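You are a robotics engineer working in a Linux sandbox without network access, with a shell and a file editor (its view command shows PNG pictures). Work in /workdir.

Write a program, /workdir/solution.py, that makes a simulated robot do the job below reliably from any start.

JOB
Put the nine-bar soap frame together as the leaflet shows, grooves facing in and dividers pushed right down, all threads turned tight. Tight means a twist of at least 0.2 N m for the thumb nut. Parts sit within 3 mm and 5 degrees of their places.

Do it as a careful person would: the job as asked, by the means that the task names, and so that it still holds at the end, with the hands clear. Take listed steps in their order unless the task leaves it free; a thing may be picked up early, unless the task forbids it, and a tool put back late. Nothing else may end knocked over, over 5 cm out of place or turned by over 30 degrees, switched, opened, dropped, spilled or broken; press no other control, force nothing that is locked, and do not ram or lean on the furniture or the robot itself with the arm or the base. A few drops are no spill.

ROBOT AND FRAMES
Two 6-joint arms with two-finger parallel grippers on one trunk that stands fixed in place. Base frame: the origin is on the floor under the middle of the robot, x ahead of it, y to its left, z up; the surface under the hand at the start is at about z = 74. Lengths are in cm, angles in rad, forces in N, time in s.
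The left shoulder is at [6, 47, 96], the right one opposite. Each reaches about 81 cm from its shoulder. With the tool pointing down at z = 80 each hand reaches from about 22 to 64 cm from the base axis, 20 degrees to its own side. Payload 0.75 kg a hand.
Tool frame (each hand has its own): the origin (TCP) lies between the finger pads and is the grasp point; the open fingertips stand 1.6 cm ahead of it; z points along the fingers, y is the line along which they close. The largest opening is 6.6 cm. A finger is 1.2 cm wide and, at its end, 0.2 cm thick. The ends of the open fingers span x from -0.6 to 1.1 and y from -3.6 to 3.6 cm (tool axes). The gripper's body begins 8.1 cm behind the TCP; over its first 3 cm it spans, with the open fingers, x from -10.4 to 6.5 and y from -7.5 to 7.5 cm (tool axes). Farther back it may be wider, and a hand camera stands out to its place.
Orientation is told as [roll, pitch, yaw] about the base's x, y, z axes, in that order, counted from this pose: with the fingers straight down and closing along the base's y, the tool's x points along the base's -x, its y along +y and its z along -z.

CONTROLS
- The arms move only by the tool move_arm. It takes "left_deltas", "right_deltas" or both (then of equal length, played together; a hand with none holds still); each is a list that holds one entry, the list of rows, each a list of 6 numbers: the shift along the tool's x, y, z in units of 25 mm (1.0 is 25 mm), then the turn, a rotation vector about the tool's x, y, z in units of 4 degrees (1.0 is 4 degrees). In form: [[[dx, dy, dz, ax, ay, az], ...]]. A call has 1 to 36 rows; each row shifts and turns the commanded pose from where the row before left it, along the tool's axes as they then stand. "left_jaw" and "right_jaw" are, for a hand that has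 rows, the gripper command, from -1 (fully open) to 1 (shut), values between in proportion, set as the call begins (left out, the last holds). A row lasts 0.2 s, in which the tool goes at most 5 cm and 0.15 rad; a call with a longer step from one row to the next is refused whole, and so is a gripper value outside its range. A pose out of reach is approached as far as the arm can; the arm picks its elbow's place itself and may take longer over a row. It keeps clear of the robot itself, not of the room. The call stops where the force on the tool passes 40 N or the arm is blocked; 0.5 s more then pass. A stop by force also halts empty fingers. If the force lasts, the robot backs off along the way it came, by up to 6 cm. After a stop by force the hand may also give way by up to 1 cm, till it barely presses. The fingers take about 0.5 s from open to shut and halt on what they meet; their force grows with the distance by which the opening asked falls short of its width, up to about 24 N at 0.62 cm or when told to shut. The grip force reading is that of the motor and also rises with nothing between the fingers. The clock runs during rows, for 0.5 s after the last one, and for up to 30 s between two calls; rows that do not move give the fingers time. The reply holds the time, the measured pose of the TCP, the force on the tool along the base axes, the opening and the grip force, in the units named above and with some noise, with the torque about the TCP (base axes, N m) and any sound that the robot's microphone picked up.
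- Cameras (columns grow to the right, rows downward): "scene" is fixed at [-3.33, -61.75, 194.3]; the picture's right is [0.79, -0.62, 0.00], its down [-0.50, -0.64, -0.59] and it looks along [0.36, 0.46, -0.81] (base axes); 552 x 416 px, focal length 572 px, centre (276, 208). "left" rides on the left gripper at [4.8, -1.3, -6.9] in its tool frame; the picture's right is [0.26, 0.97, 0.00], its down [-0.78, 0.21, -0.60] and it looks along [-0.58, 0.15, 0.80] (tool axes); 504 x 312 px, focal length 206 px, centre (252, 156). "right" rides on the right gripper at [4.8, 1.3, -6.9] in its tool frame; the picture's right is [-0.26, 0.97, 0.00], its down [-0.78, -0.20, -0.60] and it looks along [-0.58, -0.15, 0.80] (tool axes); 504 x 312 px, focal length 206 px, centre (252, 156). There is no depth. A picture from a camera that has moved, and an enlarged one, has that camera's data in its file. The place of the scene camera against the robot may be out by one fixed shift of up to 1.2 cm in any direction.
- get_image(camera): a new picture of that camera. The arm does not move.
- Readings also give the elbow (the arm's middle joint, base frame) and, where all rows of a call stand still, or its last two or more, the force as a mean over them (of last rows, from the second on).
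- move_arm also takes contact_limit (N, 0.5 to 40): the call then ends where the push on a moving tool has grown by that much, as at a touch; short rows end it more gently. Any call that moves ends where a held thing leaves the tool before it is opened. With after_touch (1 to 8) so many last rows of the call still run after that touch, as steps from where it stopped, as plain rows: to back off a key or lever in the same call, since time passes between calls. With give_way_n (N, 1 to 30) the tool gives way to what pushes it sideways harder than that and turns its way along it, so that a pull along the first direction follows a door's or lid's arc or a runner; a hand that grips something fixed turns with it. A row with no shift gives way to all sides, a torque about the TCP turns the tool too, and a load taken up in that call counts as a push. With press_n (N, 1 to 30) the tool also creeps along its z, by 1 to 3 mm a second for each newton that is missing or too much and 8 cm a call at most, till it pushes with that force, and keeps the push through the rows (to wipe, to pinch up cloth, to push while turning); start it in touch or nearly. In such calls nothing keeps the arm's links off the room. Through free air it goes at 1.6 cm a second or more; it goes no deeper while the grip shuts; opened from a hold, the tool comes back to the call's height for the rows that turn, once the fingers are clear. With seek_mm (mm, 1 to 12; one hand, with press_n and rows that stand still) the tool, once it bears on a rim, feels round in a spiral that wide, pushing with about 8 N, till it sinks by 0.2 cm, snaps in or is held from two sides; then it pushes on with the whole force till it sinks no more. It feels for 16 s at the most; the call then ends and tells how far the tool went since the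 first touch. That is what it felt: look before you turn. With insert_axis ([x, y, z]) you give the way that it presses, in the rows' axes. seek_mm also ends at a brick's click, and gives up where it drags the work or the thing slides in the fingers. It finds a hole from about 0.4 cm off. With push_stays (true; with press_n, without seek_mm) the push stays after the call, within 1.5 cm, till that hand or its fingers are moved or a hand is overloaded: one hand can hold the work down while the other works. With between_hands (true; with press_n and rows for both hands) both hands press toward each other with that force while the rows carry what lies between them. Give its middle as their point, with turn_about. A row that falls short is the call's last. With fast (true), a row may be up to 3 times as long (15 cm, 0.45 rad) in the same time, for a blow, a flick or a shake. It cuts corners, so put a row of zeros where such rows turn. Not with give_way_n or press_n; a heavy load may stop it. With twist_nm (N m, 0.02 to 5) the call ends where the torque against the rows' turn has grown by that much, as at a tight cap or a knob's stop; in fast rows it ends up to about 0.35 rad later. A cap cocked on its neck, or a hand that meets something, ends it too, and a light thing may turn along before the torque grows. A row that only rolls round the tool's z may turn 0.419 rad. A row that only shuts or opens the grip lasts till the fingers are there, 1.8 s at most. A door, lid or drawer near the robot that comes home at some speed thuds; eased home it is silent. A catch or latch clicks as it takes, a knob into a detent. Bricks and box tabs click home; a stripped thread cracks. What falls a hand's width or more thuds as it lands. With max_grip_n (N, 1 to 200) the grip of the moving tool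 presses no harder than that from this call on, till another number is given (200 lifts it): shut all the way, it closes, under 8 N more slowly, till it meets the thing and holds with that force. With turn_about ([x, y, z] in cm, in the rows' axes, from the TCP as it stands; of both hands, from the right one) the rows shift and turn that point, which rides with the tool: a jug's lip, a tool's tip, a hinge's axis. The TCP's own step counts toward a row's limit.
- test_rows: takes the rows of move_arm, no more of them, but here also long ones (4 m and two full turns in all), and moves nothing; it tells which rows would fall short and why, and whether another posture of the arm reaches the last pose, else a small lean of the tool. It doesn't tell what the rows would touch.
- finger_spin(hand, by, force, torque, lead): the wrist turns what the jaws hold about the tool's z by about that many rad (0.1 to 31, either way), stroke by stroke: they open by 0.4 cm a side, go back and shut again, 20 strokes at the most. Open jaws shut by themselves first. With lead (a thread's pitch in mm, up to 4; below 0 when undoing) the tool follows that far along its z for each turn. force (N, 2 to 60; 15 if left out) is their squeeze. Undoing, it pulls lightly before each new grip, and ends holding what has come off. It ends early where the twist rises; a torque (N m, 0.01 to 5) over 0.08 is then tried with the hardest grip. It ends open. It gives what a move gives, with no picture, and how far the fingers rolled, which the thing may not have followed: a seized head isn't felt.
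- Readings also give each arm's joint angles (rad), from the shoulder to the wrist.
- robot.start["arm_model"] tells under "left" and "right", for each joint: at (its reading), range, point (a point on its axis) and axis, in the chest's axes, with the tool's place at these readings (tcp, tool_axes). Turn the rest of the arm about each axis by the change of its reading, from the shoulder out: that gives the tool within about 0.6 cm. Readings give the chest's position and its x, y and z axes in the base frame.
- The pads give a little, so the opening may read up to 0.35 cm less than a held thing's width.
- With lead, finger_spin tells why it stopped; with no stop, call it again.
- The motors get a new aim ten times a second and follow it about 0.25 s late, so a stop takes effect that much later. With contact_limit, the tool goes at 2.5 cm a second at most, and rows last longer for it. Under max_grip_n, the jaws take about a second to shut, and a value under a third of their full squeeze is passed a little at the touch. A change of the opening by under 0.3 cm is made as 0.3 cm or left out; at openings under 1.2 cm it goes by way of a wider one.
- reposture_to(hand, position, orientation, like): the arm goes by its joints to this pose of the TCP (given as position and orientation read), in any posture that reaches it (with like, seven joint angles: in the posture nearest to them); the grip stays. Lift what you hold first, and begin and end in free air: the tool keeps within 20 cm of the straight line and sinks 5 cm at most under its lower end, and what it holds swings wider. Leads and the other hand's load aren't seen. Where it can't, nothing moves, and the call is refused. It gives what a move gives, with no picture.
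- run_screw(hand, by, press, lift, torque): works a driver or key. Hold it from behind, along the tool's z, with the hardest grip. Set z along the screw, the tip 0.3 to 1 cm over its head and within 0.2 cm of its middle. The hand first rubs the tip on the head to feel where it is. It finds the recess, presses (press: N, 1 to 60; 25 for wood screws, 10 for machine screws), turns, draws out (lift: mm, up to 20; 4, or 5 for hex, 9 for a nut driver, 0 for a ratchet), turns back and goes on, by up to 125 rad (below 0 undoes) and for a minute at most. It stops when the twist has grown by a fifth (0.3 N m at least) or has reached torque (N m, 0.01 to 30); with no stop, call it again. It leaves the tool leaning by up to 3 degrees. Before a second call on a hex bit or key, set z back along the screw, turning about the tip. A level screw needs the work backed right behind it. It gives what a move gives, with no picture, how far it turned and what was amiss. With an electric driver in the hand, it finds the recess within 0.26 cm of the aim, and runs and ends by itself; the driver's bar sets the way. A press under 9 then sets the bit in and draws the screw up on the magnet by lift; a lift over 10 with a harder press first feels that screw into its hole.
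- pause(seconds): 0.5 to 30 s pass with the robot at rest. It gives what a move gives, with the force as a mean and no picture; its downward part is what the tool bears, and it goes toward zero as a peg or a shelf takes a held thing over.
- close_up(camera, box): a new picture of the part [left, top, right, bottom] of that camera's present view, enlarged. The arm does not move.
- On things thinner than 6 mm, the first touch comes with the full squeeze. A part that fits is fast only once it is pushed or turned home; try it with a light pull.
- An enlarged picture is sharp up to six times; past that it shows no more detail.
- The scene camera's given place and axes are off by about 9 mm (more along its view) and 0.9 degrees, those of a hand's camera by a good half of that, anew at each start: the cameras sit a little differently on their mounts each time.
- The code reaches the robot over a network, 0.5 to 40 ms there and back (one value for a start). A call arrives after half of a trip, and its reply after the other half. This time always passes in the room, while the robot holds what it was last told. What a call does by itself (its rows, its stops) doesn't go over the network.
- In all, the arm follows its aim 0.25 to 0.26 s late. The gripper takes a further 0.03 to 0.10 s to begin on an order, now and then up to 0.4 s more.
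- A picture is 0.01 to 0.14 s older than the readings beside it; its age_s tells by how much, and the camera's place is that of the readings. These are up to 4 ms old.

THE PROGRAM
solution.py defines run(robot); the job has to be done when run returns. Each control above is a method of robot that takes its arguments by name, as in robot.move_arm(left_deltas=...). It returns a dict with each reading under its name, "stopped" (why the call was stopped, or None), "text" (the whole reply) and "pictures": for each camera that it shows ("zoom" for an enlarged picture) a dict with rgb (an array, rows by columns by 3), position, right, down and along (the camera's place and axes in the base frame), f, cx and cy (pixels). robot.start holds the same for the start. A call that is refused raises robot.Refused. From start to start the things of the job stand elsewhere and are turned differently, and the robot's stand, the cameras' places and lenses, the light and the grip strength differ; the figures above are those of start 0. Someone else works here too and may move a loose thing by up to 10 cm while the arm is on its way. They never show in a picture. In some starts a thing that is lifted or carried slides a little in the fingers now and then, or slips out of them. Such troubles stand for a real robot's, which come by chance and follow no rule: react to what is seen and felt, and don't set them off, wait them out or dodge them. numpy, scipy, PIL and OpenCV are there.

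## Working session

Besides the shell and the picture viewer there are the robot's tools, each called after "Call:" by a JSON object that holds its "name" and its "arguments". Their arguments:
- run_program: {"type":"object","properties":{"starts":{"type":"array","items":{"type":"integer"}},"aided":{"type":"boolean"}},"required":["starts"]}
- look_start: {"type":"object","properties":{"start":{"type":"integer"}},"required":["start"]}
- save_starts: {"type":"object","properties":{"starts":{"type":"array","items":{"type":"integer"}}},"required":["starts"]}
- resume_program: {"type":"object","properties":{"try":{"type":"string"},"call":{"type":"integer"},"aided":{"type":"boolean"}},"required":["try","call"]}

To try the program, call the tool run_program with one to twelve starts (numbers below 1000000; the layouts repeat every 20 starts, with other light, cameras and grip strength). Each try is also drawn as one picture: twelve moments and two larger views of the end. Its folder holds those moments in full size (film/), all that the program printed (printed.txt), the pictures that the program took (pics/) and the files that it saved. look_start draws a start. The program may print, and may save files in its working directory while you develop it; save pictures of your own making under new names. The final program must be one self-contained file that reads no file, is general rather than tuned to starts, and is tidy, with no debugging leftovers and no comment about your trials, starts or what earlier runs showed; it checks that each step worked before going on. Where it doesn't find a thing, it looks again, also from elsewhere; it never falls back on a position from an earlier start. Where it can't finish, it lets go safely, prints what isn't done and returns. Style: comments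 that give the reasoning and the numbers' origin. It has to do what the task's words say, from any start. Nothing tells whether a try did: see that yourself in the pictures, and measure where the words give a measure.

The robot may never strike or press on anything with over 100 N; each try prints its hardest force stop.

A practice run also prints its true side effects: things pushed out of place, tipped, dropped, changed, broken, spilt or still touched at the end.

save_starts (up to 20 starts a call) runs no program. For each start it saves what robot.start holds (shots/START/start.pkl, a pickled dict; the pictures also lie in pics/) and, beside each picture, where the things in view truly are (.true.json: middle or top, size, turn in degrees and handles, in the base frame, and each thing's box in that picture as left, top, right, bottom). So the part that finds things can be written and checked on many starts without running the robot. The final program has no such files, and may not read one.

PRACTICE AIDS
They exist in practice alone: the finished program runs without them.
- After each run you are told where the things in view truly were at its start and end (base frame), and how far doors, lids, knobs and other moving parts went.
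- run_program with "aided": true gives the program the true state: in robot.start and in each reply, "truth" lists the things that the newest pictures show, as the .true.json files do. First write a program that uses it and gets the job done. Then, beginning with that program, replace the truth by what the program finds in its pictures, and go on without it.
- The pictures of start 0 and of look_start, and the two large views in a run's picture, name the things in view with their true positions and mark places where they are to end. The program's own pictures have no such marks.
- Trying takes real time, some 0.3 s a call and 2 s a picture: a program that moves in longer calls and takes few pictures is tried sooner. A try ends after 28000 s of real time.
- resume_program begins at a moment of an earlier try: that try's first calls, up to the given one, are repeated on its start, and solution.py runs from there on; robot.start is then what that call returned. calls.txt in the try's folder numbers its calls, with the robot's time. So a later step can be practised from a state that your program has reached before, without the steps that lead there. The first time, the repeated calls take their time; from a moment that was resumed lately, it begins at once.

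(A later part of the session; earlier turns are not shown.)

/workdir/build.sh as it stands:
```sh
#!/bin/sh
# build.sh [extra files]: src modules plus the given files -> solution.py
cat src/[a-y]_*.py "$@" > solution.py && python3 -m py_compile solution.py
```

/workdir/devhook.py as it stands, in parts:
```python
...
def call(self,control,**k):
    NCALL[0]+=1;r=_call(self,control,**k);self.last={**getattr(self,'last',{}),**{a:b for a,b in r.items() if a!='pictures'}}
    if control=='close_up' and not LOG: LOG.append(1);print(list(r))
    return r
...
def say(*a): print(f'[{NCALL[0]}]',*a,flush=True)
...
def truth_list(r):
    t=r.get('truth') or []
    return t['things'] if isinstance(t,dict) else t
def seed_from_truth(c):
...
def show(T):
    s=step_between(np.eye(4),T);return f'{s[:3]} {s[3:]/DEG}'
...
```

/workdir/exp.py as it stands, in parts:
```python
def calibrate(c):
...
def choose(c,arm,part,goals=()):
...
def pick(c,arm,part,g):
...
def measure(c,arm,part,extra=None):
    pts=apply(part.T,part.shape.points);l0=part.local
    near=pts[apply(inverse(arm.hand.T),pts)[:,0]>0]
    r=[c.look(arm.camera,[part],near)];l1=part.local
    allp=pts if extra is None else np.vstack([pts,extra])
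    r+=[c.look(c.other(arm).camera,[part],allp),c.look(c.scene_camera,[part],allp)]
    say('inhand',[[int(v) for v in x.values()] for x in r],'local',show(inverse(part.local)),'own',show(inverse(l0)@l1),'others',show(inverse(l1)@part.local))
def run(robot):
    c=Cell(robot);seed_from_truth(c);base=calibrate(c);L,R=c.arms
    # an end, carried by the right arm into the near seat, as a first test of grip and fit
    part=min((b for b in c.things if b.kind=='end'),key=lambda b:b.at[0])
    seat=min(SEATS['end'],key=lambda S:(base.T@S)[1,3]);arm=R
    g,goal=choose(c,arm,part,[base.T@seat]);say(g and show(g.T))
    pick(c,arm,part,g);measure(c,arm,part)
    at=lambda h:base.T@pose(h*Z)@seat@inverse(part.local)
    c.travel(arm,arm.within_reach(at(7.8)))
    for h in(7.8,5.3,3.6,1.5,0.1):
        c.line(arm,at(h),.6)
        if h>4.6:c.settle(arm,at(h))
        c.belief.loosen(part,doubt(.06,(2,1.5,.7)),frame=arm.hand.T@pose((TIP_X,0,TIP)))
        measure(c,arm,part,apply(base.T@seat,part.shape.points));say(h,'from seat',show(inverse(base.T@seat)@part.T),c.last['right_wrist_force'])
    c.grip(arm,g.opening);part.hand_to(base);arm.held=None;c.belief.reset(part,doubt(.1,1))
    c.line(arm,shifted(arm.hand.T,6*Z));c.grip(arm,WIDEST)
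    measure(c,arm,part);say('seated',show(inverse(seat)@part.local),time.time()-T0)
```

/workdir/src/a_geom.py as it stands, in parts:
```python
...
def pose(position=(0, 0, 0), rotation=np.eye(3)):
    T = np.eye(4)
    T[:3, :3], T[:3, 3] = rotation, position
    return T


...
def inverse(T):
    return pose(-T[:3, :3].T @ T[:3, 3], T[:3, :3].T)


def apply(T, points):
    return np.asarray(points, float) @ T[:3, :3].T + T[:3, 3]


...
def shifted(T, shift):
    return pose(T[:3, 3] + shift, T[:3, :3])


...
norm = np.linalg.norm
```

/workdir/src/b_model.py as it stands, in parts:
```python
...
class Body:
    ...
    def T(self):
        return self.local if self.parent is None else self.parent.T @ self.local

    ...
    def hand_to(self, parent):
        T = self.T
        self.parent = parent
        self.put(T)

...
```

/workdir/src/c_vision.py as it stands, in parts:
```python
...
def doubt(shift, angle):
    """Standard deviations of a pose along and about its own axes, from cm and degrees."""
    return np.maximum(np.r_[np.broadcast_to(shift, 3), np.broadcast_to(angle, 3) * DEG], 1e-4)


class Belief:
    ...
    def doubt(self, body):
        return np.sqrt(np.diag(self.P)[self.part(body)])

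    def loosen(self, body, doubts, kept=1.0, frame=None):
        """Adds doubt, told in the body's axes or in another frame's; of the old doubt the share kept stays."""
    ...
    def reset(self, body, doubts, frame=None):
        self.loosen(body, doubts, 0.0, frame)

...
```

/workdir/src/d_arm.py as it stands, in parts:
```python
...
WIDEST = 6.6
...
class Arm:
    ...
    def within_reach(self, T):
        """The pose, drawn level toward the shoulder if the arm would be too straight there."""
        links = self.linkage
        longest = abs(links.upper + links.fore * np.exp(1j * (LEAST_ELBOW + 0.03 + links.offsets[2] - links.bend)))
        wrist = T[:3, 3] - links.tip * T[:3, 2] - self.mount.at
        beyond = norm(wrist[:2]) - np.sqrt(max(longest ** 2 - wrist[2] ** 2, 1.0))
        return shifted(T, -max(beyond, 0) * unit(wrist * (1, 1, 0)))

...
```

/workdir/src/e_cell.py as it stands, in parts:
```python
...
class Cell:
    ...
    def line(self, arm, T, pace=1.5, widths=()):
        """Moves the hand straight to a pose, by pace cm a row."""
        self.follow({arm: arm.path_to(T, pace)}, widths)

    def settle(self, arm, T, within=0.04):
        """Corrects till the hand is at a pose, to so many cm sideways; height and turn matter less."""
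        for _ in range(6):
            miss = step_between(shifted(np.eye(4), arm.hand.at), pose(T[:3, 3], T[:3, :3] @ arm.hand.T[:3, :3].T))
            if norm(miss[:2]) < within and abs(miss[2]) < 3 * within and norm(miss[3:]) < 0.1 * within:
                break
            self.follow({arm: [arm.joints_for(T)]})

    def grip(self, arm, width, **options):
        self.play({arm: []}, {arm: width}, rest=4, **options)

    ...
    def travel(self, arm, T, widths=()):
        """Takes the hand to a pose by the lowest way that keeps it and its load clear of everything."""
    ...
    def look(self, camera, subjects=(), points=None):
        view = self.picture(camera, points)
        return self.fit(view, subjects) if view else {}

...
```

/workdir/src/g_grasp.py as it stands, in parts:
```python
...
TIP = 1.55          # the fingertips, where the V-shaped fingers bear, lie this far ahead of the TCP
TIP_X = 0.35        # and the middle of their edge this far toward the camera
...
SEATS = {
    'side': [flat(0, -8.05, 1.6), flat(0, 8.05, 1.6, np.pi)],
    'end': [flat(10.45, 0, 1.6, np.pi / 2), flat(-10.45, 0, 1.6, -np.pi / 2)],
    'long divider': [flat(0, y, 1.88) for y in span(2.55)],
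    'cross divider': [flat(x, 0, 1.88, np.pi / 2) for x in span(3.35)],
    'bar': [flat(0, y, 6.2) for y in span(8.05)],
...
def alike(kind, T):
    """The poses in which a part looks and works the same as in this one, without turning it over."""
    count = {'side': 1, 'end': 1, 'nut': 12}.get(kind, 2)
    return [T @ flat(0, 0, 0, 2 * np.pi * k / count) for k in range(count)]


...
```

Call:
{"name": "run_program", "arguments": {"starts": [2], "aided": true}}

```text
start 2: the program ran to its end; ended at 102 s after 72 calls; force stops 0; side effects: none; picture: runs/015_start2/film.png
truly, at the start (base frame, cm): frame base middle [49.9, -1.2, 78.4], turned -84.0 degrees; frame side middle [54.6, 29.7, 77.1], turned -88.0 degrees; frame side middle [59.0, 29.9, 77.1], turned -88.0 degrees; frame end middle [53.8, -27.5, 77.1], turned -90.0 degrees; frame end middle [58.2, -27.5, 77.1], turned -90.0 degrees; long divider middle [47.0, 29.4, 76.9], turned -88.0 degrees; long divider middle [50.6, 29.5, 76.9], turned -88.0 degrees; cross divider middle [46.2, -27.5, 76.9], turned -90.0 degrees; cross divider middle [49.8, -27.5, 76.9], turned -90.0 degrees; clamp bar middle [42.8, 29.2, 76.2], turned -88.0 degrees; clamp bar middle [38.8, 29.1, 76.2], turned -88.0 degrees; thumb nut middle [43.1, -44.2, 74.8], turned -24.0 degrees; thumb nut middle [39.7, -25.1, 75.6], turned 90.0 degrees; thumb nut middle [39.7, -29.9, 75.6], turned 90.0 degrees; thumb nut middle [32.1, -14.2, 74.8], turned 106.0 degrees; short parts rack middle [48.2, -27.5, 75.1], turned -90.0 degrees
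truly, at the end (base frame, cm): frame base middle [49.9, -1.2, 78.4], turned -84.0 degrees; frame side middle [54.6, 29.7, 77.1], turned -88.0 degrees; frame side middle [59.0, 29.9, 77.1], turned -88.0 degrees; frame end middle [51.1, -11.5, 77.9], turned -174.0 degrees; frame end middle [58.1, -27.5, 77.1], turned -90.0 degrees; long divider middle [47.0, 29.4, 76.9], turned -88.0 degrees; long divider middle [50.6, 29.5, 76.9], turned -88.0 degrees; cross divider middle [46.1, -27.5, 76.9], turned -90.0 degrees; cross divider middle [49.7, -27.5, 76.9], turned -90.0 degrees; clamp bar middle [42.8, 29.2, 76.2], turned -88.0 degrees; clamp bar middle [38.8, 29.1, 76.2], turned -88.0 degrees; thumb nut middle [43.1, -44.2, 74.8], turned -24.0 degrees; thumb nut middle [39.6, -25.1, 75.6], turned 90.0 degrees; thumb nut middle [39.6, -29.9, 75.6], turned 90.0 degrees; short parts rack middle [48.1, -27.5, 75.1], turned -90.0 degrees; long parts rack middle [49.0, 29.5, 75.1], turned -88.0 degrees
[11] left [-0.4   0.4  -0.41  1.9   2.25  2.39] [-0.14 -0.01  0.55] [ 0.12 -0.11  0.05]
[19] right [ 0.11  0.19 -0.37 -0.79  1.34  1.74] [ 0.33 -0.32 -1.17] [0.17 0.01 0.58]
[20] [0.35 0.   4.25] [  0. 180.   0.]
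[22] pre {end: np.True_}
[24] pre2 {end: np.True_}
[28] at grip [-0.02  0.02  0.12] [-0.14 -0.02 -0.  ]
[29] width 1.01 25.8
['stopped', 'text', '1.83 times; it has an f, cx and cy of its own', 'truth', 'pictures']
[33] inhand [[1], [1], [1]] local [ 0.35 -0.01  4.07] [  0.08 179.44   1.59] own [ 0.06  0.02 -0.02] [-0.41 -0.21  0.22] others [-0.12  0.    0.11] [-0.37  0.85 -0.15]
[44] inhand [[0], [1], [1]] local [ 0.36 -0.05  4.13] [  -0.02 -179.96   -3.08] own [-0.  0.  0.] [0.01 0.   0.  ] others [ 0.03 -0.03 -0.06] [-0.95 -0.58 -0.05]
[44] 7.8 from seat [0.32 0.03 8.2 ] [-0.75 -1.14 -0.02] [4.9, 4.3, 0.8]
[54] inhand [[1], [1], [1]] local [ 0.33 -0.04  4.11] [  -0.32 -179.88   -2.03] own [0.02 0.06 0.03] [ 1.04 -0.03  0.2 ] others [ 0.01 -0.02 -0.  ] [-0.37 -0.07 -0.01]
[54] 5.3 from seat [ 0.01 -0.01  5.49] [ 0.63 -0.05  0.19] [-6.2, -5.1, -2.1]
[58] inhand [[1], [1], [1]] local [ 0.34 -0.03  4.06] [  -0.07 -179.74   -2.3 ] own [0.02 0.02 0.01] [ 0.45 -0.22  0.06] others [-0.01 -0.04  0.04] [-0.63  0.08 -0.22]
[58] 3.6 from seat [-0.03 -0.1   3.59] [-0.24 -0.05  0.08] [-5.7, -5.1, -2.2]
[62] inhand [[1], [1], [1]] local [0.32 0.   4.11] [   0.48 -179.85   -1.63] own [-0.03  0.05 -0.01] [ 0.86  0.29 -0.1 ] others [ 0.05 -0.06 -0.04] [-0.43 -0.18 -0.25]
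[62] 1.5 from seat [0.15 0.12 1.66] [ 0.52  0.06 -0.32] [-6.3, -4.1, -1.1]
[66] inhand [[1], [1], [1]] local [ 0.36 -0.01  4.14] [   0.04 -179.98    0.43] own [-0.1   0.1  -0.02] [ 1.34  0.76 -0.01] others [ 0.05  0.01 -0.01] [-0.03 -0.63  0.29]
[66] 0.1 from seat [0.03 0.08 0.07] [ 1.48 -0.14  0.15] [-1.5, -0.9, 0.5]
[72] inhand [[1], [1], [1]] local [-0.01 10.38 -1.73] [ -0.62  -0.52 -90.17] own [ 0.   -0.08 -0.05] [-0.87  0.61  0.19] others [ 0.02 -0.01 -0.02] [ 0.09 -0.53 -0.22]
[72] seated [ 0.04  0.05 -0.  ] [ 0.73 -0.07  0.17] 43.921064138412476
```

```bash
cd /workdir && python3 - <<'E'
s=open('exp.py').read()
s=s[:s.index('def run(robot)')]
open('explib2.py','w').write(s)
open('exp.py','w').write('''
def nutz(c):
    return [(t['centre'],t['yaw'],t['tilt']) for t in truth_list(c.last) if t['name']=='thumb nut' and t['centre'][2]>78]
def run(robot):
    c=Cell(robot);seed_from_truth(c);base=calibrate(c);L,R=c.arms;arm=R
    nuts=sorted((b for b in c.things if b.kind=='nut'),key=lambda b:abs(b.at[1]+27))
    seats=sorted(SEATS['nut'],key=lambda S:norm((base.T@S)[:2,3]-arm.mount.at[:2]))
    for part,seat in zip(nuts,seats[:2]):
        g,goal=choose(c,arm,part,[base.T@S for S in alike('nut',seat)]);say(g and show(g.T))
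        pick(c,arm,part,g);measure(c,arm,part)
        S=inverse(base.T)@goal
        at=lambda h:base.T@pose(h*Z)@S@inverse(part.local)
        c.travel(arm,arm.within_reach(at(3.0)))
        for h in(2.6,1.8,1.8,0.4):
            c.line(arm,at(h),.5)
            if h>1.4:c.settle(arm,at(h))
            c.belief.loosen(part,doubt(.03,(1,1,.7)),frame=arm.hand.T@pose((TIP_X,0,TIP)))
            measure(c,arm,part,apply(base.T@S,[(2,2,-2),(-2,-2,-2),(2,-2,2),(-2,2,2)]));say(h,'from seat',show(inverse(base.T@S)@part.T),c.last['right_wrist_force'],nutz(c))
        for k in range(5):
            r=c.call('finger_spin',hand=arm.name,by=6.3 if k==0 else 31,lead=1.0,torque=0.3)
            if k==0: print(r['text'])
            else: print(r['text'].split('chest axes')[-1][40:],r['stopped'])
            arm.aim=arm.q
            if k==0:part.hand_to(base);arm.held=None
            c.belief.reset(part,doubt(.3,3))
            c.look(L.camera,[part],apply(base.T@S,[(2,2,-2),(-2,-2,-2),(2,-2,4),(-2,2,4)]));say(nutz(c),'hand',show(inverse(base.T@S)@arm.hand.T),arm.width)
            if r['stopped']:break
        c.grip(arm,WIDEST);c.line(arm,arm.within_reach(shifted(arm.hand.T,5*Z)))
    say(time.time()-T0)
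''')
E
./build.sh devhook.py explib2.py exp.py
```

```text
(no output)
```

Call:
{"name": "run_program", "arguments": {"starts": [2], "aided": true}}

```text
start 2: the program ran to its end; ended at 512 s after 124 calls; force stops 0; side effects: none; picture: runs/016_start2/film.png
truly, at the start (base frame, cm): frame base middle [49.9, -1.2, 78.4], turned -84.0 degrees; frame side middle [54.6, 29.7, 77.1], turned -88.0 degrees; frame side middle [59.0, 29.9, 77.1], turned -88.0 degrees; frame end middle [53.8, -27.5, 77.1], turned -90.0 degrees; frame end middle [58.2, -27.5, 77.1], turned -90.0 degrees; long divider middle [47.0, 29.4, 76.9], turned -88.0 degrees; long divider middle [50.6, 29.5, 76.9], turned -88.0 degrees; cross divider middle [46.2, -27.5, 76.9], turned -90.0 degrees; cross divider middle [49.8, -27.5, 76.9], turned -90.0 degrees; clamp bar middle [42.8, 29.2, 76.2], turned -88.0 degrees; clamp bar middle [38.8, 29.1, 76.2], turned -88.0 degrees; thumb nut middle [43.1, -44.2, 74.8], turned -24.0 degrees; thumb nut middle [39.7, -25.1, 75.6], turned 90.0 degrees; thumb nut middle [39.7, -29.9, 75.6], turned 90.0 degrees; thumb nut middle [32.1, -14.2, 74.8], turned 106.0 degrees; short parts rack middle [48.2, -27.5, 75.1], turned -90.0 degrees
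truly, at the end (base frame, cm): frame base middle [50.3, -1.1, 78.4], turned -87.0 degrees; frame side middle [54.6, 29.7, 77.1], turned -88.0 degrees; frame side middle [59.0, 29.9, 77.1], turned -88.0 degrees; frame end middle [53.8, -27.5, 77.1], turned -90.0 degrees; frame end middle [58.2, -27.5, 77.1], turned -90.0 degrees; long divider middle [47.0, 29.4, 76.9], turned -88.0 degrees; long divider middle [50.6, 29.5, 76.9], turned -88.0 degrees; cross divider middle [46.2, -27.5, 76.9], turned -90.0 degrees; cross divider middle [49.8, -27.5, 76.9], turned -90.0 degrees; clamp bar middle [42.8, 29.2, 76.2], turned -88.0 degrees; clamp bar middle [38.8, 29.1, 76.2], turned -88.0 degrees; thumb nut middle [43.1, -44.2, 74.8], turned -24.0 degrees; thumb nut middle [42.9, -13.3, 82.5], turned -159.0 degrees; thumb nut middle [63.0, -29.1, 75.2], turned 154.0 degrees; short parts rack middle [48.2, -27.5, 75.1], turned -90.0 degrees; long parts rack middle [49.0, 29.5, 75.1], turned -88.0 degrees
.84] [ 119.53 -133.66    0.62] 1.6
[76] [-0.27 -0.07  2.1 ] [-20.51 155.8    4.17]
[78] pre {nut: np.True_}
[80] pre2 {nut: np.True_}
[83] at grip [ 0.01 -0.01 -0.04] [0.04 0.06 0.04]
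[84] width 2.5 26.1
[88] inhand [[0], [1], []] local [-0.37 -0.07  2.13] [-20.72 155.78   3.96] own [0. 0. 0.] [0. 0. 0.] others [ 0.09 -0.03  0.01] [ 0.07 -0.05 -0.02]
[98] inhand [[1], [0], [0]] local [-0.3  -0.06  2.14] [-19.93 156.21   4.04] own [-0.06 -0.   -0.01] [-0.12 -0.36  0.57] others [-0.  0.  0.] [0. 0. 0.]
[98] 2.6 from seat [-0.06 -0.05  2.62] [-0.28 -0.44  0.52] [-3.1, -2.2, 0.6] [([43.0, -14.0, 82.5], -118.0, 0), ([59.2, -12.0, 84.8], 6.0, 0)]
[106] inhand [[1], [0], [0]] local [-0.31 -0.05  2.15] [-18.69 156.55   2.71] own [ 0.01  0.03 -0.01] [ 0.78 -0.09  1.07] others [-0.  0.  0.] [0. 0. 0.]
[106] 1.8 from seat [-0.01  0.02  1.8 ] [ 0.77 -0.01  1.18] [-1.2, -1.3, -0.6] [([43.0, -14.0, 82.5], -118.0, 0), ([59.2, -12.0, 84.0], 6.0, 1)]
[116] inhand [[1], [0], [0]] local [-0.31 -0.05  2.15] [-18.1  156.74   2.35] own [0.   0.01 0.  ] [ 0.18 -0.1   0.47] others [-0.  0.  0.] [ 0. -0.  0.]
[116] 1.8 from seat [-0.07 -0.05  1.73] [ 0.12 -0.11  0.36] [3.7, 2.5, -0.4] [([43.0, -14.0, 82.5], -118.0, 0), ([59.2, -12.0, 83.9], 4.0, 1)]
[120] inhand [[1], [0], [0]] local [-0.31 -0.05  2.16] [-17.5  156.76   2.05] own [ 0.  0. -0.] [0.12 0.06 0.46] others [-0.  0.  0.] [0. 0. 0.]
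[120] 0.4 from seat [0.2  0.05 1.64] [ 0.42 -0.75  0.2 ] [-7.4, -5.7, -0.1] [([43.0, -14.0, 82.5], -118.0, 0), ([59.4, -11.9, 83.8], 3.0, 1)]
t: 508.5
left_position: [40.02, 24.72, 99.96]
left_orientation: [-0.052, -0.515, -1.25]
left_wrist_force: [0.2, -0.6, -0.4]
left_ft_torque: [-0.02, 0.02, -0.01]
left_grip_width: 6.59
left_grasp_force: 0.1
left_joint angles: [0.377, -0.01, 0.0, 1.876, 0.499, 1.03, -1.096]
left_elbow: [11.3, 44.91, 126.1]
right_position: [58.28, -12.72, 83.83]
right_orientation: [-0.091, -0.374, 0.6]
right_wrist_force: [6.7, 6.1, -0.9]
right_ft_torque: [-0.08, 0.1, -0.05]
right_grip_width: 6.59
right_grasp_force: 0.1
right_joint angles: [0.611, 0.857, 0.0, 1.011, -0.122, 0.906, 0.084]
right_elbow: [27.79, -31.81, 111.1]
chest position: [-0.0, -0.01, 96.0]
chest axes: [[1.0, 0.0, 0.0], [0.0, 1.0, 0.0], [0.0, 0.0, 1.0]]
stopped: the force on the tool changed by as much as was asked; the commanded pose is now the measured one
fingers rolled: 2.269
strokes: 2
[122] [([42.9, -13.3, 82.5], -159.0, 0)] hand [-0.91 -0.75  2.29] [-35.57 154.77  -0.54] 6.59
[124] 155.92424130439758
```

```bash
cd /workdir && cut -c1-260 runs/016_start2/printed.txt | grep -v -e '^left' -e '^chest' | head -90
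```

```text
[11] left [-0.4   0.41 -0.4   1.89  2.23  2.4 ] [-0.14 -0.01  0.55] [ 0.12 -0.1   0.06]
[19] right [ 0.09  0.18 -0.29 -0.74  1.3   1.7 ] [ 0.33 -0.31 -1.17] [0.18 0.02 0.59]
[20] [0.34 0.09 1.85] [  23.49 -178.46   -0.  ]
[22] pre {nut: np.True_}
[24] pre2 {nut: np.True_}
[28] at grip [-0.05 -0.05 -0.03] [0.18 0.06 0.05]
[29] width 2.5 25.8
['stopped', 'text', '4.98 times; it has an f, cx and cy of its own', 'truth', 'pictures']
[33] inhand [[1], [0], []] local [0.34 0.11 1.9 ] [  19.84 -172.36   -1.41] own [ 0.3  -0.07 -0.03] [-0.15 -6.74  1.86] others [ 0.  0. -0.] [-0.  0. -0.]
[42] inhand [[0], [1], []] local [0.19 0.11 1.94] [  20.33 -178.06   -0.15] own [ 0.  0. -0.] [-0.   -0.01 -0.  ] others [-0.04  0.01 -0.01] [0.18 5.77 0.11]
[42] 2.6 from seat [-0.01  0.04  2.66] [ 0.18  5.61 -0.04] [-1.6, -1.1, -1.7] [([43.2, -13.6, 84.9], -86.0, 7)]
[52] inhand [[0], [1], []] local [0.17 0.11 1.93] [  20.6  -178.56    0.07] own [-0.   -0.    0.01] [ 0.04  0.06 -0.02] others [-0.  0. -0.] [ 0.04  0.48 -0.12]
[52] 1.8 from seat [ 0.2  -0.03  1.6 ] [-0.24  0.33  0.23] [0.8, 0.9, -1.8] [([43.2, -13.7, 83.8], -86.0, 1)]
[62] inhand [[0], [1], []] local [0.16 0.09 1.91] [  20.93 -178.7     0.11] own [ 0.   -0.    0.01] [ 0.01  0.03 -0.01] others [0.   0.02 0.01] [-0.01  0.15 -0.18]
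[62] 1.8 from seat [0.1  0.   1.97] [-0.16  0.07  0.02] [-4.4, -4.1, -0.9] [([43.2, -13.6, 84.2], -86.0, 1)]
[66] inhand [[0], [1], []] local [0.17 0.1  1.93] [  21.46 -178.41    0.11] own [-0.  0. -0.] [ 0.01 -0.02  0.01] others [-0.01 -0.01 -0.01] [ 0.01 -0.21 -0.37]
[66] 0.4 from seat [0.21 0.   0.55] [-0.02 -0.34 -0.45] [-1.2, -1.4, 4.0] [([43.2, -13.8, 82.8], -88.0, 0)]
t: 148.0
right_position: [42.99, -13.58, 83.91]
right_orientation: [0.019, 0.017, -1.203]
right_wrist_force: [-3.8, -2.9, -0.8]
right_mean force: [-4.19, -3.39, -1.12]
right_ft_torque: [0.06, -0.09, 0.04]
right_grip_width: 6.55
right_grasp_force: 0.0
right_joint angles: [0.731, 0.623, 0.0, 1.396, 0.012, 1.098, 1.927]
right_elbow: [22.61, -32.11, 116.9]
fingers rolled: 6.301
strokes: 4
[68] [([43.1, -14.0, 82.7], -93.0, 0)] hand [-0.   -0.13  2.51] [-21.25 178.37   0.22] 6.55
0, 0.0, 1.0]]
fingers rolled: 10.123
strokes: 4 None
[70] [([43.4, -14.1, 82.5], 49.0, 0)] hand [ 0.82 -0.16  3.21] [ 39.28 175.35   0.18] 6.59
0, 0.0, 1.0]]
fingers rolled: 3.176
strokes: 5 None
[72] [([43.1, -14.5, 82.5], -120.0, 0)] hand [ 0.25 -0.05 -0.81] [ -79.99 -160.94    2.03] 6.55
[-0.0001, 0.0, 1.0]]
fingers rolled: 0.035
strokes: 3
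stopped: the grip shut on nothing the grip shut on nothing
[74] [([43.0, -14.0, 82.5], -118.0, 0)] hand [ 0.19  0.27 -1.84] [ 119.53 -133.66    0.62] 1.6
[76] [-0.27 -0.07  2.1 ] [-20.51 155.8    4.17]
[78] pre {nut: np.True_}
[80] pre2 {nut: np.True_}
[83] at grip [ 0.01 -0.01 -0.04] [0.04 0.06 0.04]
[84] width 2.5 26.1
[88] inhand [[0], [1], []] local [-0.37 -0.07  2.13] [-20.72 155.78   3.96] own [0. 0. 0.] [0. 0. 0.] others [ 0.09 -0.03  0.01] [ 0.07 -0.05 -0.02]
[98] inhand [[1], [0], [0]] local [-0.3  -0.06  2.14] [-19.93 156.21   4.04] own [-0.06 -0.   -0.01] [-0.12 -0.36  0.57] others [-0.  0.  0.] [0. 0. 0.]
[98] 2.6 from seat [-0.06 -0.05  2.62] [-0.28 -0.44  0.52] [-3.1, -2.2, 0.6] [([43.0, -14.0, 82.5], -118.0, 0), ([59.2, -12.0, 84.8], 6.0, 0)]
[106] inhand [[1], [0], [0]] local [-0.31 -0.05  2.15] [-18.69 156.55   2.71] own [ 0.01  0.03 -0.01] [ 0.78 -0.09  1.07] others [-0.  0.  0.] [0. 0. 0.]
[106] 1.8 from seat [-0.01  0.02  1.8 ] [ 0.77 -0.01  1.18] [-1.2, -1.3, -0.6] [([43.0, -14.0, 82.5], -118.0, 0), ([59.2, -12.0, 84.0], 6.0, 1)]
[116] inhand [[1], [0], [0]] local [-0.31 -0.05  2.15] [-18.1  156.74   2.35] own [0.   0.01 0.  ] [ 0.18 -0.1   0.47] others [-0.  0.  0.] [ 0. -0.  0.]
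[116] 1.8 from seat [-0.07 -0.05  1.73] [ 0.12 -0.11  0.36] [3.7, 2.5, -0.4] [([43.0, -14.0, 82.5], -118.0, 0), ([59.2, -12.0, 83.9], 4.0, 1)]
[120] inhand [[1], [0], [0]] local [-0.31 -0.05  2.16] [-17.5  156.76   2.05] own [ 0.  0. -0.] [0.12 0.06 0.46] others [-0.  0.  0.] [0. 0. 0.]
[120] 0.4 from seat [0.2  0.05 1.64] [ 0.42 -0.75  0.2 ] [-7.4, -5.7, -0.1] [([43.0, -14.0, 82.5], -118.0, 0), ([59.4, -11.9, 83.8], 3.0, 1)]
t: 508.5
right_position: [58.28, -12.72, 83.83]
right_orientation: [-0.091, -0.374, 0.6]
right_wrist_force: [6.7, 6.1, -0.9]
right_ft_torque: [-0.08, 0.1, -0.05]
right_grip_width: 6.59
right_grasp_force: 0.1
right_joint angles: [0.611, 0.857, 0.0, 1.011, -0.122, 0.906, 0.084]
right_elbow: [27.79, -31.81, 111.1]
stopped: the force on the tool changed by as much as was asked; the commanded pose is now the measured one
fingers rolled: 2.269
strokes: 2
[122] [([42.9, -13.3, 82.5], -159.0, 0)] hand [-0.91 -0.75  2.29] [-35.57 154.77  -0.54] 6.59
[124] 155.92424130439758
```

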